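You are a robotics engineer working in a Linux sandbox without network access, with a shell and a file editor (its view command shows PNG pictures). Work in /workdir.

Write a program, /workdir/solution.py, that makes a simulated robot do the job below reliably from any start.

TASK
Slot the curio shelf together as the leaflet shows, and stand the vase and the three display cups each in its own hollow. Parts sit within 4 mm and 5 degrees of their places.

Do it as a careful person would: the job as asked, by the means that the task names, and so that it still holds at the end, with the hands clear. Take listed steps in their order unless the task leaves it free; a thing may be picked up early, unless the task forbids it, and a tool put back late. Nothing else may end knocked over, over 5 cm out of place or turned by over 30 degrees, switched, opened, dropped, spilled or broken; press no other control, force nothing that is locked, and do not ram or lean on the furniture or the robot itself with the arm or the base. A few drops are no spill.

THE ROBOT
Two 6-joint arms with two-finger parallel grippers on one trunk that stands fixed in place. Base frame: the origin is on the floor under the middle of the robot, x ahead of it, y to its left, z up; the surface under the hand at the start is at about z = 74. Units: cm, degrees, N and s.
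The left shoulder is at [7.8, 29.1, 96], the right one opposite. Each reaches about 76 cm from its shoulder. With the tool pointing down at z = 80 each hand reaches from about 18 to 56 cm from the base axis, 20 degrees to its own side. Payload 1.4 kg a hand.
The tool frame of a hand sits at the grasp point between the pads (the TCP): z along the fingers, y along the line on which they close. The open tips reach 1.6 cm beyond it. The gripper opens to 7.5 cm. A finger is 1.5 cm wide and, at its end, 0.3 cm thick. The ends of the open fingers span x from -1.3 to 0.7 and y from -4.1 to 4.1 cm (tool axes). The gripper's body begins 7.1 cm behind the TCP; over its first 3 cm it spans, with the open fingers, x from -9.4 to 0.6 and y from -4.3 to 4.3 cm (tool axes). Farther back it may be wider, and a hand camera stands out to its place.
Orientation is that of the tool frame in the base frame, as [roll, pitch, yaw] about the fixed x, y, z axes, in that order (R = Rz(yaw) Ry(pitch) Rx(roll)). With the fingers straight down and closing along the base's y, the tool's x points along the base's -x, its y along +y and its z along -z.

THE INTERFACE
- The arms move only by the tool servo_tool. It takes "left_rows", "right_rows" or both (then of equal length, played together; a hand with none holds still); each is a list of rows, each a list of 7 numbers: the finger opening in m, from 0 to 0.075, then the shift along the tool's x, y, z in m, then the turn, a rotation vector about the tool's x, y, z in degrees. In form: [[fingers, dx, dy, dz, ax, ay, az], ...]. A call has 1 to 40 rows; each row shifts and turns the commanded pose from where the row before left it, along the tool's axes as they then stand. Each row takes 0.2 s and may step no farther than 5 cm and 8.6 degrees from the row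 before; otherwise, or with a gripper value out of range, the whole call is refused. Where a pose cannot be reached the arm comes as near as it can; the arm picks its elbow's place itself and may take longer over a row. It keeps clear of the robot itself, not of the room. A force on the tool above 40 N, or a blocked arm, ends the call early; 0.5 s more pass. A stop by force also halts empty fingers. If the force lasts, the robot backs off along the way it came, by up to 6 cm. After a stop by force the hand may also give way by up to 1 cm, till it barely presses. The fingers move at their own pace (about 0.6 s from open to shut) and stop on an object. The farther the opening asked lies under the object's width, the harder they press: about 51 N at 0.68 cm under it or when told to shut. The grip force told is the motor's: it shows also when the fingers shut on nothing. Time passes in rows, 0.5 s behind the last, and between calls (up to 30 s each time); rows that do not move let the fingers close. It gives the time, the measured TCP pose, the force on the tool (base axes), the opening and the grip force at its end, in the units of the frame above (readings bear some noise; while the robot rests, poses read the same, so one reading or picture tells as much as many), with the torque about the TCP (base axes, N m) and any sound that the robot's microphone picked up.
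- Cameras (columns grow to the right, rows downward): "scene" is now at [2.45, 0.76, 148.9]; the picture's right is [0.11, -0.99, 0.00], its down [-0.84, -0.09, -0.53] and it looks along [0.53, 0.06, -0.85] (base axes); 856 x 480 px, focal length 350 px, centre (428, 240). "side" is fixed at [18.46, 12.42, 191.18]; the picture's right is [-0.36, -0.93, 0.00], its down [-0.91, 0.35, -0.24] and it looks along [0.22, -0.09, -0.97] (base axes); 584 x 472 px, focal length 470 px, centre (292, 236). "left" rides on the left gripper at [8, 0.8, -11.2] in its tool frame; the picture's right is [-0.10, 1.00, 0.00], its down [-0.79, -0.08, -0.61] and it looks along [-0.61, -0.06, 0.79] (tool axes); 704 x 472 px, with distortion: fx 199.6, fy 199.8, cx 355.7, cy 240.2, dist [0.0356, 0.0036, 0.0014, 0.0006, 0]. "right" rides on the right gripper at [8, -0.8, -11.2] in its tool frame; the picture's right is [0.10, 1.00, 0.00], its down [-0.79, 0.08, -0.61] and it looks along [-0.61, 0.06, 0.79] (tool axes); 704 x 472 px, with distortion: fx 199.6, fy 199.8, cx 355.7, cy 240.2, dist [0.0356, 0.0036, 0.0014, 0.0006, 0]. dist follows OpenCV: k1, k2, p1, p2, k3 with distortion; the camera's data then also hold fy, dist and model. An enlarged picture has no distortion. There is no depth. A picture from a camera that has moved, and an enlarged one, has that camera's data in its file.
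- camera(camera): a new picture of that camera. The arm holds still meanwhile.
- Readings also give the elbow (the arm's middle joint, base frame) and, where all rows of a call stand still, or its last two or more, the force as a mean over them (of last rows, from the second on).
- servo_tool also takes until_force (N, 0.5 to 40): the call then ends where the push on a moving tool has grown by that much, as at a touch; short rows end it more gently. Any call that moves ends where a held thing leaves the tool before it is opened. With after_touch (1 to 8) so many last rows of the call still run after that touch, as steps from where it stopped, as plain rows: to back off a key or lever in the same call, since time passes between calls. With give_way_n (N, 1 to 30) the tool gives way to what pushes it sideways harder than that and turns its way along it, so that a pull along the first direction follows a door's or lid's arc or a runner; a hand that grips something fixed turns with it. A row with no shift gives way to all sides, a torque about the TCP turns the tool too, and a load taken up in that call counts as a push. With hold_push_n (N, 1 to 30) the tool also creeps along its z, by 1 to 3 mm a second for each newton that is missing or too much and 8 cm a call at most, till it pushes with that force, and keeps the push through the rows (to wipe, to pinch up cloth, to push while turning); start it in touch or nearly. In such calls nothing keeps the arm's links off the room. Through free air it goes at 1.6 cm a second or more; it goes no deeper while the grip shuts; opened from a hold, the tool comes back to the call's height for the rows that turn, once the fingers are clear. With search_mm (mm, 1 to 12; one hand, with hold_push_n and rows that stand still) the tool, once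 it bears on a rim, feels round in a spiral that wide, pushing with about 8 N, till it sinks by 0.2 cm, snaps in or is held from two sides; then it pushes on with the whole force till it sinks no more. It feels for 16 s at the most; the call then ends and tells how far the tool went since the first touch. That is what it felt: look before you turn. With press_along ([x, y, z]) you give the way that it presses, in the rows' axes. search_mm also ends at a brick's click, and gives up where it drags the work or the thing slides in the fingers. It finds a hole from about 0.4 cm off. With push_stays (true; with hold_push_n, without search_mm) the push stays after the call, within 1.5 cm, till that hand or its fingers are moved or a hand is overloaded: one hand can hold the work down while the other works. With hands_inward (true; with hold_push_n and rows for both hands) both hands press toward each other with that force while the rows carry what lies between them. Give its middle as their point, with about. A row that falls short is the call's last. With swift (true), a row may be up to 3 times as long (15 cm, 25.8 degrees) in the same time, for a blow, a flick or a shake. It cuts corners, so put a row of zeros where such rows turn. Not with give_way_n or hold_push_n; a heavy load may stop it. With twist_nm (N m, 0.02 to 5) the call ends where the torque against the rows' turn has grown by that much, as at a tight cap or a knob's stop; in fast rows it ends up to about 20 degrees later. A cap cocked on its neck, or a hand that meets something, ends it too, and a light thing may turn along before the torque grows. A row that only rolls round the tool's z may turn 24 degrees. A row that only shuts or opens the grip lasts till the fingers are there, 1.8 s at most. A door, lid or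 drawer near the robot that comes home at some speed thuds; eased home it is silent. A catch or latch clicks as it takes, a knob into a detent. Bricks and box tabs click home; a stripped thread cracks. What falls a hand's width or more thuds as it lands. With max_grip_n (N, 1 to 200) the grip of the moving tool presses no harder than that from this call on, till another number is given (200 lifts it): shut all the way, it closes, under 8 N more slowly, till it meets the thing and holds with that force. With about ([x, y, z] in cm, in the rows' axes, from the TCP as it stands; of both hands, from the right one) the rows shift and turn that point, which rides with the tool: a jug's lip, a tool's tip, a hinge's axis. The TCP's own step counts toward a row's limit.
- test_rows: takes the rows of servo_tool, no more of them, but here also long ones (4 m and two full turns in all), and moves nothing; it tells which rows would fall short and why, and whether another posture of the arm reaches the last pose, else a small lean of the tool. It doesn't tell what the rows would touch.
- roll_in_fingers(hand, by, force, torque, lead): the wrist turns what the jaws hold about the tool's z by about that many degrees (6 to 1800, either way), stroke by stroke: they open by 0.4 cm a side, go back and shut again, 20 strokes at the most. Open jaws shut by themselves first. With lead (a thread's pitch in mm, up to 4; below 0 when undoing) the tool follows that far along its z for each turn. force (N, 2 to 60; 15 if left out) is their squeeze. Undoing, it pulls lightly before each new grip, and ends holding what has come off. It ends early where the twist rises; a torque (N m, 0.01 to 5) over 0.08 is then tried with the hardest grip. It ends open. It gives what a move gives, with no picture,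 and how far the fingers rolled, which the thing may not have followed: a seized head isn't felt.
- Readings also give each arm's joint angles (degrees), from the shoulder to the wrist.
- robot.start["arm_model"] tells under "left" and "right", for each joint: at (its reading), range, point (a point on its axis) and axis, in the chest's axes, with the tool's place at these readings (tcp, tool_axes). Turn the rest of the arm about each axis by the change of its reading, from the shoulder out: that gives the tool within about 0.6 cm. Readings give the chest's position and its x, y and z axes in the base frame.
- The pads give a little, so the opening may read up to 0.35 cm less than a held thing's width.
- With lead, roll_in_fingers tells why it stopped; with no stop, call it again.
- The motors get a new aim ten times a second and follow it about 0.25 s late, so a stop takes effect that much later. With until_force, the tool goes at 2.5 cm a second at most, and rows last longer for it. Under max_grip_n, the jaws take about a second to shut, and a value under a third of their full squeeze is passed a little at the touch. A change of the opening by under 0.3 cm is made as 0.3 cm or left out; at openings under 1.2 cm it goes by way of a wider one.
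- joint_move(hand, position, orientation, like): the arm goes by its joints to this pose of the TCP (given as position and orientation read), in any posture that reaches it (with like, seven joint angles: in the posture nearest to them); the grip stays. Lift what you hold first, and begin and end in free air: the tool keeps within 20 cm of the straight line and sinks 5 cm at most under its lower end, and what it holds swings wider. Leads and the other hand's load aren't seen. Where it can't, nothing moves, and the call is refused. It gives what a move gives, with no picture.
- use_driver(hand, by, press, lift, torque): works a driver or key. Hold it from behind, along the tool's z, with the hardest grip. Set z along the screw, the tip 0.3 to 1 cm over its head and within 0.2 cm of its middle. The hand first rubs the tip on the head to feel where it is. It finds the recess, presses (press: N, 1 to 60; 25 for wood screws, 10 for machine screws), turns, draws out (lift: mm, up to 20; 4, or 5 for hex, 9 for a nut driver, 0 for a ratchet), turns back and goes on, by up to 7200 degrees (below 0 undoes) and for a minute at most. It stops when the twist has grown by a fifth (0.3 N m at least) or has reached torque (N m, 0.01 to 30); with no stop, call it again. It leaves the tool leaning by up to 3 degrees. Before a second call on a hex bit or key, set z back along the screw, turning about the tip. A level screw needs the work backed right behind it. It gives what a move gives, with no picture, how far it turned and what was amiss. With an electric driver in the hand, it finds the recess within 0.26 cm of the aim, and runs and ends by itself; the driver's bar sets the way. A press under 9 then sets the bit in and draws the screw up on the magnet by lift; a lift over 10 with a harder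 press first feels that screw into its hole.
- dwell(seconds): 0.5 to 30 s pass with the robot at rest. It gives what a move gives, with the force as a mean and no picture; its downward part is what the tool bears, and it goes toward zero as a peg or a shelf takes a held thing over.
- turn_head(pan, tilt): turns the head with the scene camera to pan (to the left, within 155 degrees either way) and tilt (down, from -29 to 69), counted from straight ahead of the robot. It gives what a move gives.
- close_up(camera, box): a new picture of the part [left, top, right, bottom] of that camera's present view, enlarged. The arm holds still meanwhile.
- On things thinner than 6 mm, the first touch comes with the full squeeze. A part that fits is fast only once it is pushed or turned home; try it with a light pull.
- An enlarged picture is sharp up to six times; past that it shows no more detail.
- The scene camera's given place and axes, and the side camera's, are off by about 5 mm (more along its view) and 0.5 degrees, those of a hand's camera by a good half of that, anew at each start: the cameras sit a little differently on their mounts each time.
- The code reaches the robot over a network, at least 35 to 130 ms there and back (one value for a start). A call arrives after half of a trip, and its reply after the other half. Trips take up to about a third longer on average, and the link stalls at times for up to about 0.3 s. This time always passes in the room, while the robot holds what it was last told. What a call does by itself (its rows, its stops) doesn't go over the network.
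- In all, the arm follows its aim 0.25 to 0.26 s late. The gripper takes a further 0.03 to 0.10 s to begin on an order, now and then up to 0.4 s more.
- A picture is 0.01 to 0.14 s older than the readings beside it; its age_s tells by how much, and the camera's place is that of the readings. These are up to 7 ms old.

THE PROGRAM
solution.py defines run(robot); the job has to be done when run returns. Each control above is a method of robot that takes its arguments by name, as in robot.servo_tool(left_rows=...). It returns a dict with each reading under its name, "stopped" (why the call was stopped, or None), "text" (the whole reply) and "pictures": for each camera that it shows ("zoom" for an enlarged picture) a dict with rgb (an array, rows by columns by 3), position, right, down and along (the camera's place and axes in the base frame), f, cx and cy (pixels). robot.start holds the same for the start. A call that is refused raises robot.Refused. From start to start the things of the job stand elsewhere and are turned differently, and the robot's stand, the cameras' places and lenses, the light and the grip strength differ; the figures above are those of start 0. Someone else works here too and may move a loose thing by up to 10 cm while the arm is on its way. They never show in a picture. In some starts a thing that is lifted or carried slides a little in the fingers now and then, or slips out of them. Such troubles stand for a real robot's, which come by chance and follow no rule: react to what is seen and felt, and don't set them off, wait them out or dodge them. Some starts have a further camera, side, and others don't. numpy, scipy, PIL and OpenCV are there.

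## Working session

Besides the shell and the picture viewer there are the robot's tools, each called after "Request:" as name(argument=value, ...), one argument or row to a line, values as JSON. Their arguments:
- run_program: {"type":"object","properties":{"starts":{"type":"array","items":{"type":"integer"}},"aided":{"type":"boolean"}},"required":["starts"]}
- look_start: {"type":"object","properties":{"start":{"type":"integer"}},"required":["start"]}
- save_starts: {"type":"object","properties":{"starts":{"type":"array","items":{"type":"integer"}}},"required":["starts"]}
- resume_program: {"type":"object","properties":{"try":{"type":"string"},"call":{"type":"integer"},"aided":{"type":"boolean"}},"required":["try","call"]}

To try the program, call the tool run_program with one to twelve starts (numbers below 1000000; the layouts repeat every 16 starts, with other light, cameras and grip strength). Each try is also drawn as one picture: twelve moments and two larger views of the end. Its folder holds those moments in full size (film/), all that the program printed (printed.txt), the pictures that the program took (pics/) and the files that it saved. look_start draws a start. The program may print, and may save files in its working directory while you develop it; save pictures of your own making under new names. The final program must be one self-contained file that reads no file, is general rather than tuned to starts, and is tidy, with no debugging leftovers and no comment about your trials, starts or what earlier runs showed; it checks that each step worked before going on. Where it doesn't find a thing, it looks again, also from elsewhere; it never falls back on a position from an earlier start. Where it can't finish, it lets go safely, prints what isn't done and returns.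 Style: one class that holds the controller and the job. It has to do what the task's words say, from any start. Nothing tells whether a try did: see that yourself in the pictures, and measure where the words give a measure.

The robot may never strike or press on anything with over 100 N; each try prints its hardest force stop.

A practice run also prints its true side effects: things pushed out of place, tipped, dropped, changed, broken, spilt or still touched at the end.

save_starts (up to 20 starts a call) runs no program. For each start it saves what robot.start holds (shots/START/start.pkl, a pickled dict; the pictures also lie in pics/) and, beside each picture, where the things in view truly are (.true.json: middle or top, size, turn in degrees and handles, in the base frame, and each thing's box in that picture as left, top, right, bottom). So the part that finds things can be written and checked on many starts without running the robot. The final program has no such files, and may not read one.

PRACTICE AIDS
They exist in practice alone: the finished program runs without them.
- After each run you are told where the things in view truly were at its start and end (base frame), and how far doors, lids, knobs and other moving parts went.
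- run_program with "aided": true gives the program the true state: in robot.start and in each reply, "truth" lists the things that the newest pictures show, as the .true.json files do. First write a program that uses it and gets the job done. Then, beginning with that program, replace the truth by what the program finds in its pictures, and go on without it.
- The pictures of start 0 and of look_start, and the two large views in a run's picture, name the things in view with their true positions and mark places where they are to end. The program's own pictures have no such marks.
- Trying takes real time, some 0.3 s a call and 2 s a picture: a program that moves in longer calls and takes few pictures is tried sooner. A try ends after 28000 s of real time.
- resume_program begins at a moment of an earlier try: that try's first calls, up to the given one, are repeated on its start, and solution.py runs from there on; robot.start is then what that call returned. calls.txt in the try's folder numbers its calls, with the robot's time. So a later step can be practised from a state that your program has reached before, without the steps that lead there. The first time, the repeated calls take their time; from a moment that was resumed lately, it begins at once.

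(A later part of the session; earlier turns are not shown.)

```bash
cd /workdir; cat src/c_vision.py src/f_arms.py
```

```text
# ---------------------------------------------------------------------------- pictures

CAMERA_MOUNTS = {
    side: frame(np.array([[-0.0975 * s, 0.9952, 0], [-0.787, -0.077 * s, -0.612],
                          [-0.609, -0.0597 * s, 0.791]]).T, [8, 0.8 * s, -11.2])
    for side, s in SIDES.items()}
DIRECTIONS = 12


def picture_pose(picture):
    return frame(np.c_[picture["right"], picture["down"], picture["along"]], picture["position"])


def make_view(camera, picture):
    """A picture without distortion, with its gradients relative to the local brightness."""
    smooth = cv2.GaussianBlur(picture["rgb"].astype(np.float32), (0, 0), 1.0)
    gain = 1 / (cv2.blur(smooth.mean(2), (7, 7)) + 25)[..., None]
    return SimpleNamespace(
        camera=camera, rgb=picture["rgb"], f=picture["f"], size=np.array(smooth.shape[1::-1]),
        centre=np.array([picture["cx"], picture["cy"]]) - 0.5, edge_maps=None,
        gx=cv2.Sobel(smooth, -1, 1, 0, scale=1 / 8) * gain,
        gy=cv2.Sobel(smooth, -1, 0, 1, scale=1 / 8) * gain)


def pixels(view, points):
    return view.centre + view.f * points[..., :2] / np.maximum(points[..., 2:], 1e-3)


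def lookup(image, spots):
    """The image's values at these pixels; beyond its border those at the border."""
    columns = np.clip(spots[..., 0] + 0.5, 0, image.shape[1] - 1).astype(int)
    rows = np.clip(spots[..., 1] + 0.5, 0, image.shape[0] - 1).astype(int)
    return image[rows, columns]


def tints(rgb):
    red, green, blue = np.moveaxis(np.log(cv2.GaussianBlur(rgb.astype(np.float32), (0, 0), 2) + 5), -1, 0)
    return np.dstack([red - green, blue - (red + green) / 2, (red + green + blue) / 3])


def likeness(tint, colour):
    mean, deviation = np.float32(COLOURS[colour])
    return np.exp(-0.5 * (((tint - mean) / deviation) ** 2).sum(-1))


def outline(shape, eye, focal):
    """Points and directions of the shape's edges that face an eye, all in the shape's frame."""
    if shape.edges is None:
        grid = shape.surface
        facing = dot(eye - grid[..., :3], grid[..., 3:])
        found = []
        for a, b in ((np.s_[:-1], np.s_[1:]), (np.s_[:, :-1], np.s_[:, 1:])):
            flips = facing[a] * facing[b] < 0
            share = (facing[a][flips] / (facing[a][flips] - facing[b][flips]))[:, None]
            found.append(grid[a][flips] * (1 - share) + grid[b][flips] * share)
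        points, normals = np.hsplit(np.vstack(found), 2)
        return points, unit(np.cross(normals, eye - points))
    edges = shape.edges
    rays = eye - edges[:, :3]
    first, second = dot(edges[:, 6:9], rays), dot(edges[:, 9:12], rays)
    narrower = np.minimum(first * edges[:, 12], second * edges[:, 13]) * focal / dot(rays, rays)
    shown = ((first > 0) != (second > 0)) | ((first > 0) & (narrower > 3))
    return edges[shown, :3], edges[shown, 3:6]


def image_normals(view, pose, points, directions):
    """The pixels of edge points and the edges' normals there; pose leads to the camera."""
    spots = pixels(view, carry(pose, points))
    way = unit(pixels(view, carry(pose, points + 0.01 * directions)) - spots)
    return spots, way[:, ::-1] * [-1, 1]


def edge_candidates(view, spots, normals, reach):
    """The four strongest parallel edges within reach of each spot: offsets and weights."""
    steps = np.arange(-reach - 1, reach + 2, dtype=np.float32)
    gx = gy = 0
    for aside in (-2, 0, 2):
        starts = spots + aside * normals[:, ::-1] * [1, -1]
        where = (starts[:, None] + steps[:, None] * normals[:, None]).astype(np.float32)
        gx = gx + cv2.remap(view.gx, where, None, cv2.INTER_LINEAR) / 3
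        gy = gy + cv2.remap(view.gy, where, None, cv2.INTER_LINEAR) / 3
    nx, ny = normals.T[..., None, None]
    across, along = norm(gx * nx + gy * ny, axis=2), norm(gx * ny - gy * nx, axis=2)
    before, here, after = across[:, :-2], across[:, 1:-1], across[:, 2:]
    strength = np.where((here > before) & (here >= after), here - 2 * along[:, 1:-1], 0)
    vertex = 0.5 * (before - after) / np.minimum(before - 2 * here + after, -1e-9)
    best = np.argsort(-strength, axis=1)[:, :4]
    return (np.take_along_axis(steps[1:-1] + np.clip(vertex, -0.5, 0.5), best, 1),
            np.take_along_axis(np.clip((strength - 0.012) / 0.04, 0, 1), best, 1))


def edge_maps(view):
    """For each direction, every pixel's distance to an edge that runs that way."""
    if view.edge_maps is None:
        xx, xy, yy = [cv2.GaussianBlur(dot(a, b), (0, 0), 0.8) for a, b in
                      ((view.gx, view.gx), (view.gx, view.gy), (view.gy, view.gy))]
        size, angle = 4000 * np.sqrt(np.hypot(xx - yy, 2 * xy)), np.arctan2(2 * xy, xx - yy) / 2
        found = cv2.Canny((size * np.cos(angle)).astype(np.int16),
                          (size * np.sin(angle)).astype(np.int16), 80, 140, L2gradient=True) > 0
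        masks = [found & (np.cos(2 * (angle - k * np.pi / DIRECTIONS)) > np.cos(32 * DEGREE))
                 for k in range(DIRECTIONS)]
        view.edge_maps = np.stack([cv2.distanceTransform(np.uint8(~m), cv2.DIST_L2, 3) for m in masks])
    return view.edge_maps


def edge_search(view, pose, points, directions, covariance, rng):
    """A random search for the motions (pose @ motion) that lay the edges best on the picture."""
    maps, scale = edge_maps(view), np.linalg.cholesky(covariance)
    spots, normals = image_normals(view, pose, points, directions)
    bins = np.round(np.arctan2(normals[:, 1], normals[:, 0]) / np.pi * DIRECTIONS).astype(int)

    def moved(trials):
        return pixels(view, carry(pose @ twist(trials @ scale.T), points))

    def score(trials, tolerance):
        u, v = np.moveaxis(np.clip(moved(trials) + 0.5, 0, view.size - 1).astype(int), -1, 0)
        agreement = 1 / (1 + (maps[bins % DIRECTIONS, v, u] / tolerance) ** 2)
        return np.average(agreement, -1, norm(directions, axis=1)) - 0.004 * dot(trials, trials)

    trials = np.vstack([np.zeros(6), rng.normal(size=(2000, 6))])
    tolerance = max(2.0, np.median(norm(moved(trials[:50]) - spots, axis=-1)) / 4)
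    trials = trials[np.argsort(-score(trials, tolerance))[:24]]
    for step in 0.4 * 0.68 ** np.arange(7):
        brood = trials[:, None] + step * rng.normal(size=(len(trials), 800 // len(trials), 6))
        brood[:, 0] = trials
        scores = score(brood, tolerance)
        best = np.argsort(-scores.max(1))[:max(4, int(0.7 * len(trials)))]
        trials, tolerance = brood[best, scores.argmax(1)[best]], max(1.5, 0.75 * tolerance)
    places = moved(trials)
    distinct = [k for k in range(len(trials))
                if all(norm(places[k] - places[j], axis=1).mean() > 2 for j in range(k))]
    return twist(trials[distinct] @ scale.T)



    # ------------------------------------------------------------------ the arms

    def new_arm(self, side):
        """An arm's state: its readings, the readings aimed at and the angles commanded for that."""
        joints = np.delete(self.reading[f"{side}_joint angles"], 2)
        return SimpleNamespace(sign=SIDES[side], joints=joints, aim=joints, command=joints,
                               way=np.zeros(6), run_up=np.zeros(6), opening=WIDE_OPEN, grip=None,
                               parked=False, snags=[], bias=np.zeros(len(BIAS_DOUBT)),
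                               doubt=BIAS_DOUBT.copy())

    @staticmethod
    def joint_errors(side, joints, bias):
        """By how much the joints truly stand off these readings."""
        frames = arm_frames(SIDES[side], joints)
        centre = carry(frames[..., -1, :, :], HAND_CENTRE[None])[..., 0, :]
        return bias[..., :6] + bias[..., 6:12] * jacobian(SIDES[side], frames, centre)[..., 2] / DEGREE

    def hand_model(self, side, joints, bias):
        """Where the hand truly is at these readings."""
        tool = arm_frames(SIDES[side], joints + self.joint_errors(side, joints, bias))[..., -1, :, :]
        trim = np.broadcast_to(bias[..., 15:], tool.shape[:-2] + (6,))
        return nudged(shift(*bias[..., 12:15].T) @ self.chest @ tool, trim)

    def update_hand(self, side):
        self.put(side, self.hand_model(side, self.arms[side].joints, self.arms[side].bias))

    def hand_doubt(self, side):
        """The covariance of the hand's pose, and how that pose hangs on the arm's biases."""
        arm, step = self.arms[side], 1e-4
        varied = self.hand_model(side, arm.joints, arm.bias + step * np.eye(len(arm.bias)))
        slopes = offset(self.hand_model(side, arm.joints, arm.bias), varied).T / step
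        return slopes @ arm.doubt @ slopes.T, slopes

    def learn_hand(self, side, covariance):
        """Takes the hand's pose, as just fitted to pictures, into the arm's biases."""
        arm, (expected, slopes) = self.arms[side], self.hand_doubt(side)
        gain = arm.doubt @ slopes.T @ inv(expected)
        arm.bias += gain @ offset(self.hand_model(side, arm.joints, arm.bias), self.pose(side))
        arm.bias[15:] += offset(self.hand_model(side, arm.joints, arm.bias), self.pose(side))
        arm.doubt -= gain @ (expected - covariance) @ gain.T
        arm.doubt[15:, 15:] += HAND_PLAY / 6

    def stand(self, side):
        """The frame from which the arm truly works."""
        return shift(*self.arms[side].bias[12:15]) @ self.chest

    def true_joints(self, side, hands):
        """The true joint angles for these poses of the hand, and the reach left over."""
        bias = self.arms[side].bias
        return arm_joints(SIDES[side], inv(self.stand(side)) @ nudged(hands, -bias[15:]),
                          LEAST_BEND + max(bias[2], 0))

    def joints_for(self, side, hands):
        """The readings at which the hand is truly at these poses, or as near as it gets."""
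        joints = wanted = self.true_joints(side, hands)[0]
        for _ in range(2):
            joints = wanted - self.joint_errors(side, joints, self.arms[side].bias)
        return np.clip(joints, LOWEST + 2, HIGHEST - 2)

    def note(self, reply):
        self.reading = reply
        for side, arm in self.arms.items():
            arm.joints = np.delete(reply[f"{side}_joint angles"], 2)
            self.update_hand(side)

    def send(self, side, aims, rest, **options):
        """Leads an arm through these readings, commanding ahead of them by the joints' friction.
        Tells why it stopped short, if it did."""
        arm = self.arms[side]
        commands, arm.parked = [arm.command], False
        for aim in aims:
            way = np.clip(arm.way + (aim - arm.aim) / 0.1, -1, 1)
            command = np.clip(commands[-1] + aim - arm.aim + FRICTION * (way - arm.way), *COMMAND_RANGE)
            step = offset(*arm_frames(arm.sign, np.array([commands[-1], command]))[:, -1])
            parts = 1 + int(max(norm(step[:3]) / 4.5, norm(step[3:]) / (8 * DEGREE)))
            commands += list(np.linspace(commands[-1], command, parts + 1)[1:])
            arm.aim, arm.way, arm.command = aim, way, command
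        tools = arm_frames(arm.sign, np.array(commands + commands[-1:] * rest))[:, -1]
        steps = untwist(inv(tools[:-1]) @ tools[1:]).round(9)
        rows = np.c_[np.full(len(steps), arm.opening / 100), steps[:, :3] / 100, steps[:, 3:] / DEGREE]
        for end in range((len(rows) - 1) % 40 + 1, len(rows) + 1, 40):
            self.note(self.robot.servo_tool(**{f"{side}_rows": rows[max(end - 40, 0):end].tolist()},
                                            **options))
            if self.reading["stopped"] or "out of reach" in self.reading["text"]:
                arm.aim, arm.command, arm.way = arm.joints, arm.joints, np.zeros(6)
                return self.reading["stopped"] or "out of reach"
        return None

    def play(self, side, aims, rest=3, trust=0.0, **options):
        """Moves an arm through these readings; if it meets something, it goes back a little.

        This share of what the readings lag at the end is allowed for from then on."""
        arm = self.arms[side]
        trail = np.vstack([arm.aim, *aims])
        reason = self.send(side, aims, rest, **options)
        if not reason:
            arm.aim = arm.aim + trust * (arm.joints - arm.aim)
            return
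        trail = trail[norm(trail - arm.joints, axis=1).argmin()::-1]
        if len(trail) > 1 and (self.holds(side) or not self.family(side)):
            places = arm_frames(arm.sign, trail)[:, -1, :3, 3]
            near = np.cumsum(norm(np.diff(places, axis=0), axis=1)) < 5
            self.send(side, paced(arm.sign, [arm.aim, *trail[1:2 + near.sum()]], 1), 2)
        raise Trouble(f"the {side} arm stopped: {reason}")

    def set_fingers(self, side, opening, **options):
        self.arms[side].opening = opening
        self.play(side, [], rest=2, **options)

    def holds(self, side):
        return abs(self.reading[f"{side}_width"] - self.arms[side].grip.width) < 0.7

    def follow(self, side, motions):
        """The readings that move the hand from where it is aimed, the first motion being none."""
        arm = self.arms[side]
        line = self.joints_for(side, motions @ self.hand_model(side, arm.aim, arm.bias))
        return line + arm.aim - line[0]

    def glide(self, side, way, speed=0.7, trust=1.0):
        """Shifts the hand in a straight line."""
        line = self.follow(side, shift(*np.outer(way, np.linspace(0, 1, 5))))
        self.play(side, paced(SIDES[side], line, speed), trust=trust)

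    def run_up(self, side, goal, before):
        """Readings near `before` from which every joint has some way to turn to the goal.

        They are chosen so that the fingertips and the load swing least. A joint keeps its side
        if it can, so that a second approach takes out what friction left of the first."""
        arm = self.arms[side]
        sides = np.array(list(product((1, -1), repeat=6)))
        options = goal + sides * np.maximum(np.abs(before - goal), RUN_UP)
        points = np.vstack([FINGERTIP * Z, self.cargo(side)])
        places = carry(arm_frames(arm.sign, np.vstack([before, options]))[:, -1], points)
        swing = norm((places[1:] - places[0]) * [1, 1, 0.6], axis=-1).max(1)
        best = np.argmin(swing + 0.3 * (sides != arm.run_up).any(1)
                         + (sides * (before - goal) < -RUN_UP).sum(1))
        arm.run_up = sides[best]
        return options[best]

    def move(self, side, hand, way):
        """Brings the hand to rest at a pose, heading this way."""
        arm = self.arms[side]
        far = np.abs(self.joints_for(side, hand) - arm.aim).max() > 12
        if far:
            arm.run_up = np.zeros(6)
            arm.bias[15:] = arm.doubt[15:] = arm.doubt[:, 15:] = 0
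            arm.doubt[15:, 15:] = HAND_PLAY
        goal, before = self.joints_for(side, shift(*np.outer(way, [0, -2.5])) @ hand)
        before = self.run_up(side, goal, before)
        corners = self.path(side, before) if far else [arm.aim, before]
        run_in = 1 - np.linspace(1, 0, 9)[:, None] ** 2
        self.play(side, np.vstack([paced(arm.sign, corners, 2.8), before + run_in * (goal - before)]),
                  trust=1 if far else 0.75)

    def travel(self, side, joints):
        self.play(side, paced(SIDES[side], self.path(side, joints), 3), trust=1)

    def park(self, side):
        """Lifts an arm out of the way and out of the head's view."""
        if not self.arms[side].parked:
            self.travel(side, PARKED)
            self.arms[side].parked = True
```

```bash
cd /workdir; cat src/g_plan.py src/h_job.py
```

```text
    # ------------------------------------------------------------------ planning

    def arm_balls(self, side, joints, opening):
        """The centres of balls that fill the hand, the forearm and the wrist, at true angles."""
        frames = self.stand(side) @ arm_frames(SIDES[side], joints)
        elbow, forearm_end = (frames[..., k, None, :3, 3] for k in (2, 3))
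        return np.concatenate([carry(frames[..., -1, :, :], hand_balls(opening)),
                               elbow + np.linspace(0, 1, 5)[:, None] * (forearm_end - elbow),
                               carry(frames[..., 3, :, :], WRIST_BALLS)], -2)

    def strain(self, side, hands):
        """The joint angles for hand poses, and a cost that grows toward the arm's limits."""
        joints, spare = self.true_joints(side, hands)
        margin = np.minimum(joints - LOWEST, HIGHEST - joints).min(-1)
        cost = np.exp((9 - np.maximum(margin, 9)) / 6) + 3 * np.exp(-np.maximum(spare, 0) / 2)
        return joints, np.where((margin > 9) & (spare > 0.2), cost, np.inf)

    def awkwardness(self, side, parts, holds, obstacles, stations=PLACING):
        """For each part pose and grip, the cost of working there; endless where the arm can't."""
        hands = parts[:, None] @ [g.pose for g in holds]
        up, back = np.transpose(stations)
        joints, costs = self.strain(side, shift(z=up) @ hands[:, :, None] @ shift(z=-back))
        costs = costs.max(-1)
        for snag in self.arms[side].snags:
            costs += np.exp(-((offset(snag, hands) / np.repeat([10, 15 * DEGREE], 3)) ** 2).sum(-1))
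        reached = np.nonzero(np.isfinite(costs))
        openings = np.array([[g.opening] for g in holds])[reached[1]]
        gaps = clearance(self.arm_balls(side, joints[reached], openings), obstacles, 7.5) - ARM_RADII
        crowding = (np.maximum(1 - gaps.min(1) / ARM_MARGINS, 0) ** 2).sum(1)
        costs[reached] += np.where((gaps / ARM_MARGINS).min((1, 2)) > 0.15, crowding, np.inf)
        return costs

    def taking_costs(self, name, extra=()):
        """For each hand, the cost of taking a part where it lies by each of its grips."""
        obstacles = self.room + self.solids(without=[name]) + list(extra)
        own = np.array([g.cost for g in GRIPS[name]])
        return {side: own + self.awkwardness(side, self.pose(name)[None], GRIPS[name], obstacles, TAKING)[0]
                for side in SIDES}

    def in_reach(self, name, extra=()):
        return np.isfinite(list(self.taking_costs(name, extra).values())).any()

    def present_grip(self, name):
        """The grip in which a hand holds a part, as last seen."""
        return regripped(self.arms[self.parent[name]].grip, inv(self.local[name]))

    def free_spot(self, name):
        """Where a hand can put its part aside: the rack or the bare table, and the pose there."""
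        side, shape = self.parent[name], SHAPES[name]
        obstacles = self.room + self.solids(without=[name])
        room = cv2.distanceTransform(self.bare, cv2.DIST_L2, 3)
        ground = TABLE_GRID[::2, ::2][room[::2, ::2] > 2.5]
        ground = ground[np.argsort(norm(ground[:, :2] - HANDY, axis=1))[:400]]
        options = []
        if name in UPRIGHTS and "rack" in self.local:
            seats = np.array([pose for _, base, pose in self.seats_for(name) if base == "rack"])
            poses = (self.pose("rack") @ seats.reshape(-1, 1, 4, 4) @ symmetries(name)).reshape(-1, 4, 4)
            options.append(("rack", poses, 0))
        for rest in safe_rests(name):
            poses = (shift(*ground.T)[:, None] @ turn(Z, np.arange(0, 360, 15)) @ rest).reshape(-1, 4, 4)
            points = carry(poses, shape.cloud)
            gaps = np.minimum(lookup(room, (points - TABLE_GRID[0, 0])[..., 1::-1]),
                              clearance(points, obstacles[1:], 4)).min(1)
            options.append((None, poses[gaps > 1.2], (4 - gaps[gaps > 1.2]) ** 2 / 3))
        for base, poses, crowding in options:
            costs = (self.awkwardness(side, poses, [self.present_grip(name)], obstacles)[:, 0]
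                     + norm(poses[:, :2, 3] - HANDY, axis=1) / 15 + crowding)
            if np.isfinite(costs).any():
                return base, inv(self.pose(base)) @ poses[costs.argmin()]
        raise Trouble(f"there is no free spot for the {name}")

    def meeting(self, name, side, given, taken):
        """The cheapest pose of a part at which it can pass from this hand to the other."""
        count, rng = 1200, np.random.default_rng(1)
        turns = rng.normal(size=(count, 3)) * ([0, 0, 3] if name in VESSELS else 1.6)
        parts = twist(np.c_[rng.uniform((28, -14, 88), (42, 14, 108), (count, 3)), turns])
        arms = (side, given), (OTHER[side], taken)
        ways = [self.strain(s, parts[:, None] @ g.pose @ shift(z=[0, -7])) for s, g in arms]
        costs = sum(cost.max(1) + ((joints[:, 0, 4:] - [90, 0]) ** 2).sum(1) / 130 ** 2
                    for joints, cost in ways) + (parts[:, 2, 3] - 88) / 25
        best = np.argsort(costs)[:40]
        ours, theirs = [self.arm_balls(s, joints[best], g.opening)
                        for (s, g), (joints, _) in zip(arms, ways)]
        obstacles = self.room + self.solids(without=[name])
        gaps = [(clearance(centres, obstacles, 10) - ARM_RADII).min((1, 2)) for centres in (ours, theirs)]
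        gaps += [(norm(a[:, 0, -7:, None] - b[:, 0, None], axis=-1) - ARM_RADII[-1] - ARM_RADII).min((1, 2))
                 for a, b in ((ours, theirs), (theirs, ours))]
        gap = np.min(gaps, 0)
        costs = costs[best] + np.where(gap > 2.5, np.maximum(1 - gap / 6, 0) * 2, np.inf)
        return costs.min(), parts[best[costs.argmin()]]

    def plan(self, name, target):
        """The best way to bring a part to its target: the hand and grip that take it or hold
        it, and for a hand-over the other hand's grip and the pose at which they meet."""
        holds, obstacles = GRIPS[name], self.room + self.solids(without=[name])
        holder, own = self.parent[name], np.array([g.cost for g in holds])
        if holder in SIDES:
            firsts, taking = [self.present_grip(name)], {holder: np.zeros(1)}
        else:
            firsts, taking = holds, self.taking_costs(name)

        def placing(side, candidates):
            return self.awkwardness(side, target @ symmetries(name), candidates, obstacles).min(0)

        plans = []
        for side, costs in taking.items():
            costs = costs + placing(side, firsts)
            plans.append(SimpleNamespace(cost=costs.min(), side=side, grip=firsts[costs.argmin()],
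                                         next_grip=None))
        for side, costs in taking.items():
            if min(p.cost for p in plans) < costs.min() + HAND_OVER_COST + 1.5:
                continue
            some = np.argsort(costs)[:min(40, np.isfinite(costs).sum())]
            if len(some):
                last = own + placing(side, holds)
                lasts = np.argsort(last)[:20]
                back = own + HAND_OVER_COST + (clashes([holds[k] for k in lasts], holds)
                                               + last[lasts, None]).min(0)
                onward = np.minimum(own + placing(OTHER[side], holds), back + 2)
                pairs = costs[some, None] + clashes([firsts[k] for k in some], holds) + onward
                for i, k in zip(*np.unravel_index(np.argsort(pairs, None)[:150], pairs.shape)):
                    if pairs[i, k] + HAND_OVER_COST + 1.5 < min(p.cost for p in plans):
                        cost, where = self.meeting(name, side, firsts[some[i]], holds[k])
                        plans.append(SimpleNamespace(
                            cost=pairs[i, k] + HAND_OVER_COST + cost, side=side, grip=firsts[some[i]],
                            next_grip=holds[k], meeting=where))
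        return min(plans, key=lambda p: p.cost)

    def path(self, side, goal):
        """Corners, in joint angles, of a short way to the goal that keeps well clear of things."""
        arm, cargo = self.arms[side], self.cargo(side)
        obstacles = self.room + self.solids(without=self.family(side)) + self.arm_solids(OTHER[side])

        def corners(joints):
            raised = joints + np.outer([0, 0.12, 0.25, 0.5, 1], (PARKED - joints) * [0, 1, 1, 1, 0, 0])
            tool = self.hand_model(side, joints, arm.bias)
            shifts = np.array([(0, 0, 6), (0, 0, 13), (0, 0, 22), (-8, 0, 3), (-15, 0, 7),
                               (0, 9 * arm.sign, 5), -10 * tool[:3, 2]])
            moved, costs = self.strain(side, shift(*shifts.T) @ tool)
            return np.vstack([raised, moved[np.isfinite(costs)] - arm.bias[:6]])

        def cost(starts, ends):
            joints = np.linspace(starts, ends, 20, axis=-2)
            tools = self.hand_model(side, joints, arm.bias)
            balls = self.arm_balls(side, joints + arm.bias[:6], self.reading[f"{side}_width"])
            gaps = np.minimum((clearance(balls, obstacles, 9) - ARM_RADII).min(-1),
                              clearance(carry(tools, cargo), obstacles, 5).min(-1, initial=5))
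            length = norm((ends - starts) * [1, 1, 0.7, 0.5, 0.4, 0.3], axis=-1)
            return length * (1 + (np.maximum(4.5 - gaps, 0) ** 4).mean(-1) / 3) + 500 * (gaps < 0).sum(-1)

        firsts, lasts = corners(arm.aim), corners(goal)
        total = (cost(*np.broadcast_arrays(arm.aim, firsts))[:, None] + cost(*np.broadcast_arrays(lasts, goal))
                 + cost(*np.broadcast_arrays(firsts[:, None], lasts)))
        first, last = np.unravel_index(total.argmin(), total.shape)
        return [arm.aim, firsts[first], lasts[last], goal]

    # ------------------------------------------------------------------ looking

    def look_around(self):
        """Surveys the table from the head, with both arms out of the way."""
        for side in SIDES:
            self.park(side)
        if "scene" not in self.local:
            self.note(self.robot.turn_head(pan=0, tilt=57))
            picture = self.robot.camera(camera="scene")["pictures"]["scene"]
            self.lenses["scene"] = make_view("scene", picture)
            self.put("scene", picture_pose(picture))
            self.scene_doubt = spread((0.5, 0.5, 1), 0.5)
        self.survey(self.panorama())

    def look_from_hands(self, names):
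        """Seeks those of these parts that the head doesn't see with the hands' cameras."""
        for side, joints in product(SIDES, VANTAGES):
            if set(names) - set(self.local) and not self.family(side):
                self.park(OTHER[side])
                self.travel(side, joints)
                view, doubt = self.picture(side, WORK_AREA, 1), self.hand_doubt(side)[0]
                self.best_fit([view], {side: doubt}, side,
                              [self.local[side]] + self.guesses(view, side, 2 * doubt))
                self.find_missing(view, self.table_tints(view))

    def pinched(self, name):
        """Whether a hand holds the part by its two flat faces, which lays them on the pads."""
        return self.parent[name] in SIDES and self.arms[self.parent[name]].grip.width == THICKNESS

    def prior(self, name):
        """How far a part may be from where the model has it, if nothing has happened to it."""
        if self.pinched(name):
            return levered(PINCHED, self.local[name][:3, 3]) + SLIPPERY * (name in BOARDS)
        if self.parent[name] in SIDES or name in self.strays:
            return HELD
        return SEATED if self.parent[name] else STILL if name == "plinth" else LYING

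    def look(self, side, name, around=None):
        """Fits the hand, a part and all else in sight to a new picture from that hand; with
        further points to show around the part, also to one from the head."""
        points = carry(self.pose(name), SHAPES[name].cloud)
        points = points if around is None else np.vstack([points, around])
        points = (points + 3 * np.vstack([np.eye(3), -np.eye(3)])[:, None]).reshape(-1, 3)
        views = [self.picture(side, points, 2)]
        if around is not None:
            views.append(self.picture("scene", points, 5))
        return self.observe(views, side, name)

    def observe(self, views, side, name):
        hands = {s: self.hand_doubt(s)[0] for s in SIDES if s == side or s == self.parent[name]}
        for step, part in self.built.items():
            self.local[part] = seat(step)
        if self.pinched(name):
            normal = self.local[name][:3, 0 if name in UPRIGHTS else 2]
            self.local[name] = twist([0, 0, 0, *np.cross(normal, Y * np.sign(normal[1]))]) @ self.local[name]
        priors = {**hands, **{n: self.prior(n) for n in self.parts() if n != "leaflet"},
                  "scene": HEAD_PLAY}
        result = self.best_fit(views, priors, side,
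                               [self.local[side]] + self.guesses(views[0], side, 2 * hands[side]))
        if self.pinched(name):
            result = self.refit(views, priors, name, result, levered(SWUNG, self.local[name][:3, 3]), 0.03)
        held = self.parent[name] in SIDES
        wider = SLID if held else UNSEATED if self.parent[name] else NUDGED
        for gain, enough in ((1, 0.85 if held else 0.65), (5, 0.55)):
            if self.agreement(result, [name]) < enough:
                result = self.refit(views, {**priors, name: priors[name] + wider / 9}, name, result,
                                    gain * wider, 0.1)
        if self.pinched(name) and self.parent[name] == side and self.agreement(result, [name]) > FOUND:
            self.centre_camera(side, name)
        for s in hands:
            self.learn_hand(s, result.covariance[s])
        return result

    def centre_camera(self, side, name):
        """Places a hand's camera on its mount so that it sees a pinched part midway."""
        normal = self.local[name][:3, 0 if name in UPRIGHTS else 2]
        aside = shift(y=-normal @ self.local[name][:3, 3] / normal[1])
        for rider in (name, f"{side} camera"):
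            self.local[rider] = aside @ self.local[rider]
        self.local[side] = self.local[side] @ inv(aside)

    # ------------------------------------------------------------------ handling

    def grip_miss(self, side, name):
        """Looks how the hand stands off its grip on a part, in the axes of that grip."""
        result = self.look(side, name, np.empty((0, 3)) if self.parent[name] in SIDES else None)
        if self.agreement(result, [name]) < FOUND - 0.1 or self.belied(result, self.parent[name]):
            raise Trouble(f"the {name} isn't where it was")
        return offset(SAME, inv(self.pose(name) @ self.arms[side].grip.pose) @ self.pose(side))

    def take(self, side, name, grip):
        """Closes the hand on a part, where it lies or where the other hand holds it."""
        arm = self.arms[side]
        arm.grip, arm.opening = grip, grip.opening
        for attempt in range(6):
            hand = self.pose(name) @ grip.pose
            above = 0 if attempt or self.parent[name] in SIDES else 5
            self.move(side, shift(z=above) @ hand @ shift(z=-4.5), hand[:3, 2])
            miss = self.grip_miss(side, name)
            if not above and norm(miss[:2]) < 0.2 + 0.04 * attempt and norm(miss[3:]) < 1.2 * DEGREE:
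                break
        for _ in range(2):
            self.glide(side, -miss[2] * self.pose(side)[:3, 2])
            miss = self.grip_miss(side, name)
            if miss[2] > -0.3:
                break
        self.set_fingers(side, 0, max_grip_n=20 if name in VESSELS else 200)
        if not self.holds(side):
            raise Trouble(f"the {side} hand has no hold of the {name}")
        self.strays.pop(name, None)
        self.attach(name, side)
        self.local[name] = shift(y=-(self.local[name] @ grip.pose)[1, 3]) @ self.local[name]

    def let_go(self, side):
        """Opens the hand and draws it back along its fingers."""
        self.set_fingers(side, self.arms[side].grip.opening)
        self.glide(side, -5 * self.pose(side)[:3, 2], speed=0.9)

    def check_hold(self, side, name):
        """Looks how a part sits in the fingers."""
        if not self.holds(side) or self.belied(self.look(side, name), name):
            raise Trouble(f"the {name} isn't in the {side} hand as it should be")

    def pick(self, side, name, grip):
        self.park(OTHER[side])
        self.take(side, name, grip)
        self.glide(side, 4 * Z)
        self.check_hold(side, name)

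    def hand_over(self, name, plan):
        giver, taker = plan.side, OTHER[plan.side]
        hand = plan.meeting @ inv(self.local[name])
        self.move(giver, hand, hand[:3, 2])
        self.check_hold(giver, name)
        self.take(taker, name, plan.next_grip)
        self.let_go(giver)
        self.park(giver)
        self.check_hold(taker, name)

    def target(self, step):
        """Where a step's part has to go, given how the parts under it stand."""
        kind, x, z, below = STEPS[step]
        shifts = [np.zeros(3)] * (not below)
        for k in below:
            contact = np.array([STEPS[k][1] if kind in BOARDS else x, 0, z + 0.7])
            shifts.append(carry(self.local[self.built[k]] @ inv(seat(k)), contact)[0] - contact)
        return self.pose("plinth") @ shift(*np.mean(shifts, 0)) @ seat(step)

    def miss(self, side, name, target, below):
        """Looks how far a part's feet are beside their places and above them, and how it leans."""
        shown = [(name, target())] + [(other, self.pose(other)) for other in below]
        result = self.look(side, name, np.vstack([carry(pose, SHAPES[n].cloud) for n, pose in shown]))
        for lost in filter(lambda n: self.belied(result, n), (name, "plinth")):
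            raise Trouble(f"the {lost} isn't where it should be")
        relative = inv(target()) @ self.pose(name)
        gaps = rotate(target(), carry(relative, feet(name)) - feet(name))
        return norm(gaps[:, :2], axis=1).max(), gaps[:, 2], lean(relative)

    def wiggle(self, side, name):
        """Works a part that sticks a little to and fro while the arm bears on it."""
        points = carry(self.pose(name), feet(name))
        phase = np.linspace(0, 6 * np.pi, 31)
        yaw = 0.3 / max(norm(points[0] - points[1]), 6) * np.sin(2 * phase / 3)
        sway = 0.35 * np.sqrt(np.abs(np.sin(phase / 6))) * [np.cos(phase), np.sin(phase)]
        pivot = shift(*points.mean(0))
        self.play(side, self.follow(side, pivot @ shift(*sway, -0.2 * phase / phase[-1])
                                    @ turn(Z, yaw / DEGREE) @ inv(pivot)))

    def lower(self, side, name, target, below):
        """Lines a held part up over its target and lowers it; tells whether it went down."""
        lead = shift(*LEADS[0 if name in VESSELS else self.misses % len(LEADS)])
        for attempt in range(6):
            height = (HOLLOW_DEPTH if name in VESSELS else TENON) + (0.6 if attempt else 2.5)
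            self.move(side, shift(z=height) @ lead @ target() @ inv(self.local[name]), -Z)
            aside, above, leaning = self.miss(side, name, lambda: lead @ target(), below)
            if attempt and aside < 0.1 + 0.03 * attempt and leaning < 1 + 0.2 * attempt:
                break
        self.glide(side, -(above.mean() + 0.25) * Z, speed=0.4, trust=0)
        for attempt in range(3):
            aside, above, _ = self.miss(side, name, target, below)
            if name in VESSELS:
                if above.max() < 0.2 or attempt == 2:
                    return aside < 0.25 and above.max() < 0.3
                self.glide(side, -(above.max() + 0.1) * Z, speed=0.4, trust=0)
            elif aside > 0.45 or above.max() < 0.3 or attempt == 2:
                return aside < 0.45 and above.max() < 0.6
            else:
                self.wiggle(side, name)

    def place(self, name, base, target, below=()):
        """Tries to put a held part at the pose that `target` gives; tells whether it sits there."""
        side = self.parent[name]
        costs = self.awkwardness(side, target() @ symmetries(name), [self.present_grip(name)],
                                 self.room + self.solids(without=[name]))
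        self.local[name] = self.local[name] @ inv(symmetries(name)[costs.argmin()])
        if not self.lower(side, name, target, below):
            self.misses += 1
            if self.misses > 1:
                self.arms[side].snags.append(self.pose(side))
            self.glide(side, 3 * Z)
            return False
        self.put(name, inv(self.pose(base)) @ target(), base)
        self.let_go(side)
        aside, above, leaning = self.miss(side, name, target, below)
        if base and (aside > 0.35 or np.abs(above).max() > 0.3 or leaning > 4.5):
            self.strays[name] = self.pose(name)
            raise Trouble(f"the {name} doesn't sit right")
        return True

    def move_aside(self, name):
        """Brings a part from an awkward spot to one near the robot."""
        if self.parent[name] not in SIDES:
            side, costs = min(self.taking_costs(name).items(), key=lambda item: item[1].min())
            if not np.isfinite(costs.min()):
                raise Trouble(f"the {name} is out of reach")
            self.pick(side, name, GRIPS[name][costs.argmin()])
        for _ in range(3):
            base, spot = self.free_spot(name)
            if self.place(name, base, lambda: self.pose(base) @ spot):
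                self.misses = 0
                return self.look_around()
        raise Trouble(f"the {name} can't be put down")

    def waiting(self, names):
        return [name for name in names if name in self.local and name not in self.built.values()]

    def do_step(self, step):
        """Brings the part of one of the leaflet's steps to its place."""
        self.look_from_hands(["plinth", *parts_for(step)])
        if step in self.built:
            return
        names = self.waiting(parts_for(step))
        if not names or "plinth" not in self.local:
            raise Trouble(f"the {'plinth' if names else STEPS[step][0]} is nowhere to be seen")
        held = [n for n in self.waiting(GRIPS) if self.parent[n] in SIDES]
        coming = placed(self.target(step), SHAPES[names[0]].solids)
        for name in held or self.waiting(GRIPS):
            if name not in names and (held or self.in_reach(name) and not self.in_reach(name, coming)):
                self.move_aside(name)
        name, plan = min(((n, self.plan(n, self.target(step))) for n in names),
                         key=lambda pair: (pair[0] not in held, pair[0] not in self.strays, pair[1].cost))
        for _ in range(10):
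            if not np.isfinite(plan.cost):
                self.move_aside(name)
            elif self.parent[name] not in SIDES:
                self.pick(plan.side, name, plan.grip)
            elif plan.next_grip:
                self.hand_over(name, plan)
            elif self.place(name, "plinth", lambda: self.target(step), [self.built[k] for k in STEPS[step][3]]):
                self.built[step], self.misses = name, 0
                for arm in self.arms.values():
                    arm.snags.clear()
                return
            plan = self.plan(name, self.target(step))
        raise Trouble(f"the {name} doesn't get into its place")

    def back_off(self):
        """Draws both hands away from the work, with what they still hold."""
        for side in sorted(SIDES, key=self.family):
            arm = self.arms[side]
            if not arm.parked:
                arm.snags.append(self.pose(side))
            if self.family(side) and self.holds(side):
                self.glide(side, 3 * Z)
                continue
            for name in self.family(side):
                self.lose(name)
            if arm.grip and not arm.parked:
                self.let_go(side)

    def open_steps(self):
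        return [step for step in range(len(STEPS)) if step not in self.built]

    def work(self):
        """Does the steps in their order, till a last look shows them all done."""
        tries, troubled = np.zeros(len(STEPS)), False
        for _ in range(3 * len(STEPS)):
            try:
                if troubled:
                    self.back_off()
                self.look_around()
                if not self.open_steps() or tries[self.open_steps()[0]] == MOST_TRIES:
                    return
                tries[self.open_steps()[0]] += 1
                self.do_step(self.open_steps()[0])
                troubled = False
            except (Trouble, self.robot.Refused) as trouble:
                print(f"Setback: {trouble}.")
                troubled = True

    def clear_hand(self, side):
        """Sets down what a hand still holds, and parks the arm."""
        for name in self.family(side):
            with suppress(Trouble, self.robot.Refused):
                self.move_aside(name)
        with suppress(Trouble, self.robot.Refused):
            self.park(side)

    def run(self):
        self.work()
        for side in SIDES:
            self.clear_hand(side)
        if self.open_steps():
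            print("Not in place:", ", ".join(STEPS[step][0] for step in self.open_steps()))


def run(robot):
    CurioShelfJob(robot).run()
```

```bash
cd /workdir; cat devjob.py dev_solution.py; cat dry.py; cat build.py sub.py; cat ev2.py ins.py tr.py sl.py
```

```text
"""dev harness: logs, truth comparison, state snapshots (replay with rp.py)"""
import pickle,time,traceback,copy
from job import *
import job
np.set_printoptions(precision=2,suppress=True,linewidth=200)
TRUE={'plinth':'shelf plinth','long board':'long shelf board','medium board':'medium shelf board','short board':'short shelf board','vase':'bud vase','tall upright':'tall upright'}
class Proxy:
    def __init__(s,r): s._r=r; s.start=r.start; s.Refused=r.Refused; s.n=0; s.truth=[]; s.pics=[]; s.real=0; s.seen={}; s.busy=()
    def __getattr__(s,k):
        def f(**a):
            s.n+=1; t=time.time(); r=getattr(s._r,k)(**a); s.real+=time.time()-t
            if r.get('truth'):
                s.truth=r['truth']
                for t in s.truth:
                    c=np.array(t['centre']); old=s.seen.setdefault(t['name'],[])
                    if old and min(norm(c-o) for o in old)>.6 and t['name'] not in s.busy: print('   ** call',s.n,t['name'],'at',c,t.get('yaw'),'nearest known',min(old,key=lambda o:norm(c-o))) if s.n>12 else 0
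                    if not old or min(norm(c-o) for o in old)>.6: old.append(c)
            if k=='close_up': s.pics.append(s.n)
            if r.get('stopped') or 'out of reach' in r['text'] or 'sound' in r['text'] or 'heard' in r['text'] or 'leant' in r['text']: print('   !! call',s.n,[l for l in r['text'].split('\n') if not l.startswith(('left_','right_','chest','head','time','stops so','left joints','right joints'))],r.get('left_joint angles'),r.get('right_joint angles'))
            return r
        return f
class Dev(CurioShelfJob):
    def state(s): return copy.deepcopy({k:({a:b for a,b in v.items() if a not in('pictures','truth')} if k=='reading' else v) for k,v in vars(s).items() if k not in('robot','lenses','log','t0')})
    def say(s,*a): print('[%d %.0fs]'%(s.robot.n,s.reading['time']),*a,flush=True)
    def tname(s,n): return TRUE.get(n,'display cup' if 'cup' in n else n[:13])
    def survey(s,view):
        s.log.append(dict(n=s.robot.n,state=s.state(),survey=(cv2.imencode('.jpg',view.rgb,[1,97])[1],view.f,view.centre+.5),truth=s.robot.truth)); t=time.time(); super().survey(view); s.log[-1]['after']=dict(s.local); e={}
        for n in s.parts():
            T=s.true(n)
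            if T is not None and n in BOARDS+UPRIGHTS+VESSELS+['plinth']: e[n]=s.pose(n)[:3,3]-T[:3,3]
        m=np.median(list(e.values()),0) if e else 0
        s.say('SURVEY %.0fs'%(time.time()-t),'missing',[n for n in SHAPES if n not in s.local],'built',len(s.built),'off',{n:(v-m).round(1).tolist() for n,v in e.items() if norm(v-m)>.8})
        pickle.dump(s.log,open('log.pkl','wb'))
    def true(s,n):
        k=s.tname(n); c=[t for t in s.robot.truth if t['name']==k]
        if not c: return None
        t=min(c,key=lambda t:norm(t['centre']-s.pose(n)[:3,3])); return shift(*t['centre'])@turn(Z,t.get('yaw',0))
    def observe(s,views,side,name,*a,**k):
        s.log.append(dict(n=s.robot.n,state=s.state(),pics=list(zip(s.robot.pics[-len(views):],[v.camera for v in views])),args=(side,name,*a),kw=k,truth=s.robot.truth))
        h=s.pose(side); l=s.local[name]; t=time.time(); r=super().observe(views,side,name,*a,**k); d=offset(h,s.pose(side)); e=offset(l,s.local[name]); s.log[-1]['after']=dict(s.local)
        out='  look %s %s ag %.2f/%.2f hand %s %.1f° part %s %.1f°'%(side[0],name,s.agreement(r,[name]),s.agreement(r),d[:3],norm(d[3:])/DEGREE,e[:3],norm(e[3:])/DEGREE)
        T,P=s.true(name),s.true('plinth')
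        if T is not None and len(views)>1:
            if P is not None: s.P=P[:3,3]
            if hasattr(s,'P'): out+=' err %s'%rotate(inv(s.pose('plinth')),(s.pose(name)[:3,3]-s.pose('plinth')[:3,3])-(T[:3,3]-s.P))
            if P is not None and name not in VESSELS: out+=' yaw %.1f'%((heading(inv(s.pose('plinth'))@s.pose(name))-heading(inv(P)@T)+90)%180-90)
        s.say(out); return r
    def miss(s,side,name,target,below):
        m=super().miss(side,name,target,below); print('        miss %.2f above %s lean %.1f  at %s'%(*m,(inv(target())@s.pose(name))[:2,3])); return m
    def wiggle(s,*a): s.say('  wiggle'); super().wiggle(*a)
    def take(s,side,name,grip):
        s.robot.busy=(); s.say('TAKE',side,name,'w',grip.width,'at',grip.pose[:3,3],'q',s.joints_for(side,s.pose(name)@grip.pose).round()); 
        if s.parent[name] in SIDES: s.robot.busy=(s.tname(name),)
        super().take(side,name,grip); s.robot.busy=(s.tname(name),); s.say('  width',s.reading[side+'_width'],s.reading[side+'_gripper_force'])
    def hand_over(s,name,plan): s.say('HANDOVER',name,plan.meeting[:3,3],'cost %.1f'%plan.cost); super().hand_over(name,plan)
    def place(s,name,base,*a): s.say('PLACE',s.parent[name],name,'on',base); r=super().place(name,base,*a); s.say('  placed' if r else '  NOT IN','real %.0fs robot %.0fs'%(time.time()-s.t0,s.robot.real)); return r
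    def do_step(s,step,*a):
        s.log.append(dict(n=s.robot.n,state=s.state(),step=step)); return super().do_step(step,*a)
def run(robot):
    j=Dev(Proxy(robot)); j.log=[]; j.t0=time.time()
    try: j.run()
    except Exception: traceback.print_exc(limit=-4,file=__import__('sys').stdout)
    j.say('END real %.0fs'%(time.time()-j.t0)); pickle.dump(j.log,open('log.pkl','wb'))
import sys,contextlib; sys.path.insert(0,'/workdir')
import devjob
def run(robot):
    with open('log.txt','w') as f, contextlib.redirect_stdout(f): devjob.run(robot)
    print(''.join(open('log.txt').readlines()[-4:]))
"""offline dry run with ideal arms and no vision: python dry.py [-v] [-m module.Class] L.."""
import sys,time,pickle,io,contextlib,traceback,importlib
exec(open('/workdir/build.py').read())
from job import *; import job; from lib0 import load; from types import SimpleNamespace as NS
from multiprocessing import Pool
np.set_printoptions(precision=1,suppress=True,linewidth=200)
class Fake:
    class Refused(Exception): pass
    def __init__(s,L):
        s.start=load(L); s.r={k:v for k,v in s.start.items() if k!='pictures'}; s.chest=shift(*s.r['chest position']); s.n=0; s.truth=[]; s.pics=[]; s.real=0; s.busy=(); s.worst={}; s.rows=0
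        s.T={a:arm_frames(g,np.delete(s.r[a+'_joint angles'],2))[-1] for a,g in SIDES.items()}
    def servo_tool(s,**k):
        s.n+=1; j=s.j
        for a,g in SIDES.items():
            rows=k.get(a+'_rows')
            if rows is None: continue
            assert 1<=len(rows)<=40; Q=[]
            for r in np.array(rows):
                assert norm(r[1:4])<=.05 and norm(r[4:])<=8.6 and 0<=r[0]<=.075,r
                s.T[a]=s.T[a]@twist(np.r_[r[1:4]*100,r[4:]*DEGREE]); q,sp=arm_joints(g,s.T[a],0); Q.append(q); assert sp>-.01
            q=Q[-1]-FRICTION*j.arms[a].way; s.rows+=len(rows)
            s.r[a+'_joint angles']=np.insert(q,2,0); s.r[a+'_width']=r[0]*100 or j.arms[a].grip.width
            T=s.chest@s.T[a]; s.r[a+'_position']=T[:3,3].tolist(); s.r[a+'_orientation']=Rotation.from_matrix(T[:3,:3]).as_euler('xyz',degrees=True).tolist()
            if len(rows)>14:
                Q=np.array(Q); own=j.family(a); gap=(clearance(j.arm_balls(a,Q,s.r[a+'_width']),j.room+j.solids(without=own+[j.focus]),5)-ARM_RADII)
                if gap.min()<s.worst.get('gap',(9,))[0]: s.worst['gap']=(round(gap.min(),1),s.n,int(gap.min(0).argmin()),j.focus,'%d/%d'%(gap.min(1).argmin(),len(rows)),j.arm_balls(a,Q,s.r[a+'_width']).reshape(-1,3)[gap.argmin()].round(1).tolist(),[f.name for f in traceback.extract_stack()[-6:-3]])
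                if own:
                    gap=clearance(carry(arm_frames(g,Q)[:-12,-1]@j.local[own[0]],SHAPES[own[0]].cloud)+s.chest[:3,3],j.room+j.solids(without=own),5)
                    if gap.min()<s.worst.get('cargo',(9,))[0]: s.worst['cargo']=(round(gap.min(),1),s.n,own[0],'%d/%d'%(gap.min(1).argmin(),len(rows)),[f.name for f in traceback.extract_stack()[-6:-3]])
        s.r.update(stopped=None,text='',time=s.rows*.2+s.n*.6); return dict(s.r)
    def joint_move(s,**k): return dict(s.r)
    def turn_head(s,**k): return dict(s.r)
def make(base):
  class Dry(base):
    focus=None
    def look_around(s,*a):
        for side in SIDES: s.park(side)
        if 'scene' not in s.local:
            local,parent,room,s.bare=pickle.load(open(f'/workdir/v/model{16+s.L}.pkl','rb')); s.room=room
            for n in local:
                if n in SHAPES or n=='scene': s.put(n,local[n],parent[n])
    def look(s,side,name,around=None):
        s.focus=name; return NS(hits={n:np.array([900.,1000]) for n in s.parts()})
    def belied(s,*a): return False
    def take(s,side,name,grip):
        s.focus=name; s.ev.append('T%s:%s%s'%(side[0].upper(),name.replace('short upright ','u').replace(' upright','').replace(' board','').replace(' cup',''),'' if name in VESSELS else '/%g'%grip.width)); super().take(side,name,grip)
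    def place(s,name,base,*a):
        if base!='plinth': s.ev.append('aside(%s)'%base)
        return super().place(name,base,*a)
    def lower(s,side,name,target,below):
        r=super().lower(side,name,target,below); return r
  return Dry
def one(L):
    base=CurioShelfJob
    if '-m' in sys.argv: m,c=sys.argv[sys.argv.index('-m')+1].split('.'); mod=importlib.import_module(m); mod.LIMIT=25; base=getattr(mod,c)
    f=Fake(L); j=f.j=make(base)(f); j.L=L; j.ev=[]; j.log=[]; j.t0=time.time(); out=io.StringIO()
    with contextlib.redirect_stdout(out):
        try: j.run()
        except Exception: traceback.print_exc(limit=-3,file=out)
    return '%d built %d calls %d cpu %.0fs %s\n   %s %s'%(L,len(j.built),f.n,time.time()-j.t0,str(f.worst).replace('np.float64',''),' '.join(j.ev) if '-v' in sys.argv else 'takes %d'%len(j.ev),out.getvalue()[-700:].replace('\n',' | '))
if __name__=='__main__':
    with Pool(2) as p:
        for r in p.imap(one,[int(a) for a in sys.argv[1:] if a.isdigit()] or range(16)): print(r,flush=True)
import glob,sys
src=''.join(open(f).read() for f in sorted(glob.glob('/workdir/src/*.py')))
open('/workdir/job.py','w').write(src)
def sub(f,a,b,c=1):
    f=f if '/' in f or f.endswith('.py') else __import__('glob').glob('/workdir/src/%s_*'%f)[0]
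    s=open(f).read(); assert s.count(a)>=1,(f,a); assert c==0 or s.count(a)==1,('many',f,a); open(f,'w').write(s.replace(a,b))
"""only unusual events: python ev2.py RUN"""
import sys,glob,re
for d in sorted(glob.glob('/workdir/runs/%s*'%sys.argv[1])):
    n=0; out=[]; last=''; prev=None
    for l in open(d+'/log.txt'):
        m=re.match(r'\[(\d+) ',l); n=int(m[1]) if m else n
        if re.search(r'look |miss \d|width|placed real|END',l): continue
        l=re.sub(r'^\[(\d+) \d+s\]','',l.strip()); l=re.sub(r' +',' ',l).strip(); l=l.replace('short upright ','u').replace(' on plinth','').replace('. ',' ').replace('[ ','[').replace("'",'')
        if l.startswith(('TAKE','HANDOVER')) or l.startswith('PLACE') and ' on ' not in l:
            last=re.sub(r' (w|\[).*','',l).replace('TAKE ','T').replace('PLACE ','P').replace('left','L').replace('right','R'); continue
        l=re.sub(r'SURVEY \d+s','S',l).replace(' missing []','').replace(' off {}','')
        if re.fullmatch(r'S built \d+',l):
            b=int(l.split()[-1]); ok=b==(globals().get('pb',-1))+1 or b==0; pb=b
            if ok: continue
        l=re.sub(r' real \d+s robot \d+s','',l)
        if l==prev: continue
        prev=l; out.append('%d%s %s'%(n,'(%s)'%last if last else '',l[:230])); last=''
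    print('==',d.split('start')[-1],'; '.join(out))
"""insertion attempts: aligned miss -> outcomes"""
import sys,glob,re,numpy as np
tot={}
for d in [d for a in sys.argv[1:] if a[0]!='-' for d in sorted(glob.glob('/workdir/runs/%s*'%a))]:
    T=open(d+'/log.txt').read()
    for m in re.finditer(r'\[(\d+) \d+s\] PLACE (\w+) ([\w ]+?) on plinth\n(.*?)(placed real|NOT IN|Setback)',T,re.S):
        name=re.sub(r' \d','',m[3]); L=re.findall(r'(?:err (\[.*?\]).*?)?\n +miss ([\d.]+) above (\[.*?\]) lean ([\d.]+) +at (\[.*?\])|(wiggle|press)',m[4])
        f=lambda s:np.array(s.strip('[]').split(),float)
        ok=m[5][0]=='p'; w=m[4].count('wiggle')+m[4].count('press'); t=tot.setdefault(name.split()[-1] if 'tall' not in name else 'tall',[0,0,0,0]); t[0 if ok and not w else 1 if ok else 2]+=1; t[3]+=len(L)
        if (w or not ok) and '-q' not in sys.argv:
            k=max([i for i,l in enumerate(L) if not l[5] and f(l[2]).min()>(1.6 if 'cup' not in name and 'vase' not in name else .55)]+[0])
            c=lambda v:','.join(('%.2f'%x).replace('0.','.') for x in v)
            print(d[-2:],m[1],m[2][0],name,'OK' if ok else 'FAIL','|'.join(l[5][0] if l[5] else 'h%s@%s'%(c(f(l[2])),c(f(l[4])))+(' e%s'%c(f(l[0])) if l[0] and i==0 else '') for i,l in enumerate(L[k:])))
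print({k:'direct %d, worked in %d, failed %d, looks/try %.1f'%(*v[:3],v[3]/sum(v[:3])) for k,v in tot.items()})
"""truth track: python tr.py RUN_startS 'name' a b"""
import sys,pickle,glob
log=pickle.load(open(glob.glob(f'runs/{sys.argv[1]}*/log.pkl')[0],'rb')); a,b=map(int,sys.argv[3:5]); last=None
for e in log:
    if a<=e['n']<=b and 'truth' in e:
        r=[(t['centre'],t.get('yaw'),t.get('tilt')) for t in e['truth'] if t['name'].startswith(sys.argv[2])]
        if r and r!=last: print(e['n'],r); last=r
"""compact log: python sl.py RUN from to"""
import sys,glob,re
L=open(glob.glob('/workdir/runs/%s*'%sys.argv[1])[0]+'/log.txt').read().replace('\n        miss',' | miss').split('\n'); on=False
for l in L:
    m=re.match(r'\[(\d+) ',l)
    if m: on=int(sys.argv[2])<=int(m[1])<=int(sys.argv[3])
    if on:
        l=re.sub(r'^\[(\d+) \d+s\]',r'\1',l); l=re.sub(r' +',' ',l); l=re.sub(r'(?<![\d])0\.','.',l).replace('[ ','[').replace(' ]',']')
        l=re.sub(r'look (\w) [a-z ]+\d? ag',r'\1',l); print(l[:230])
```

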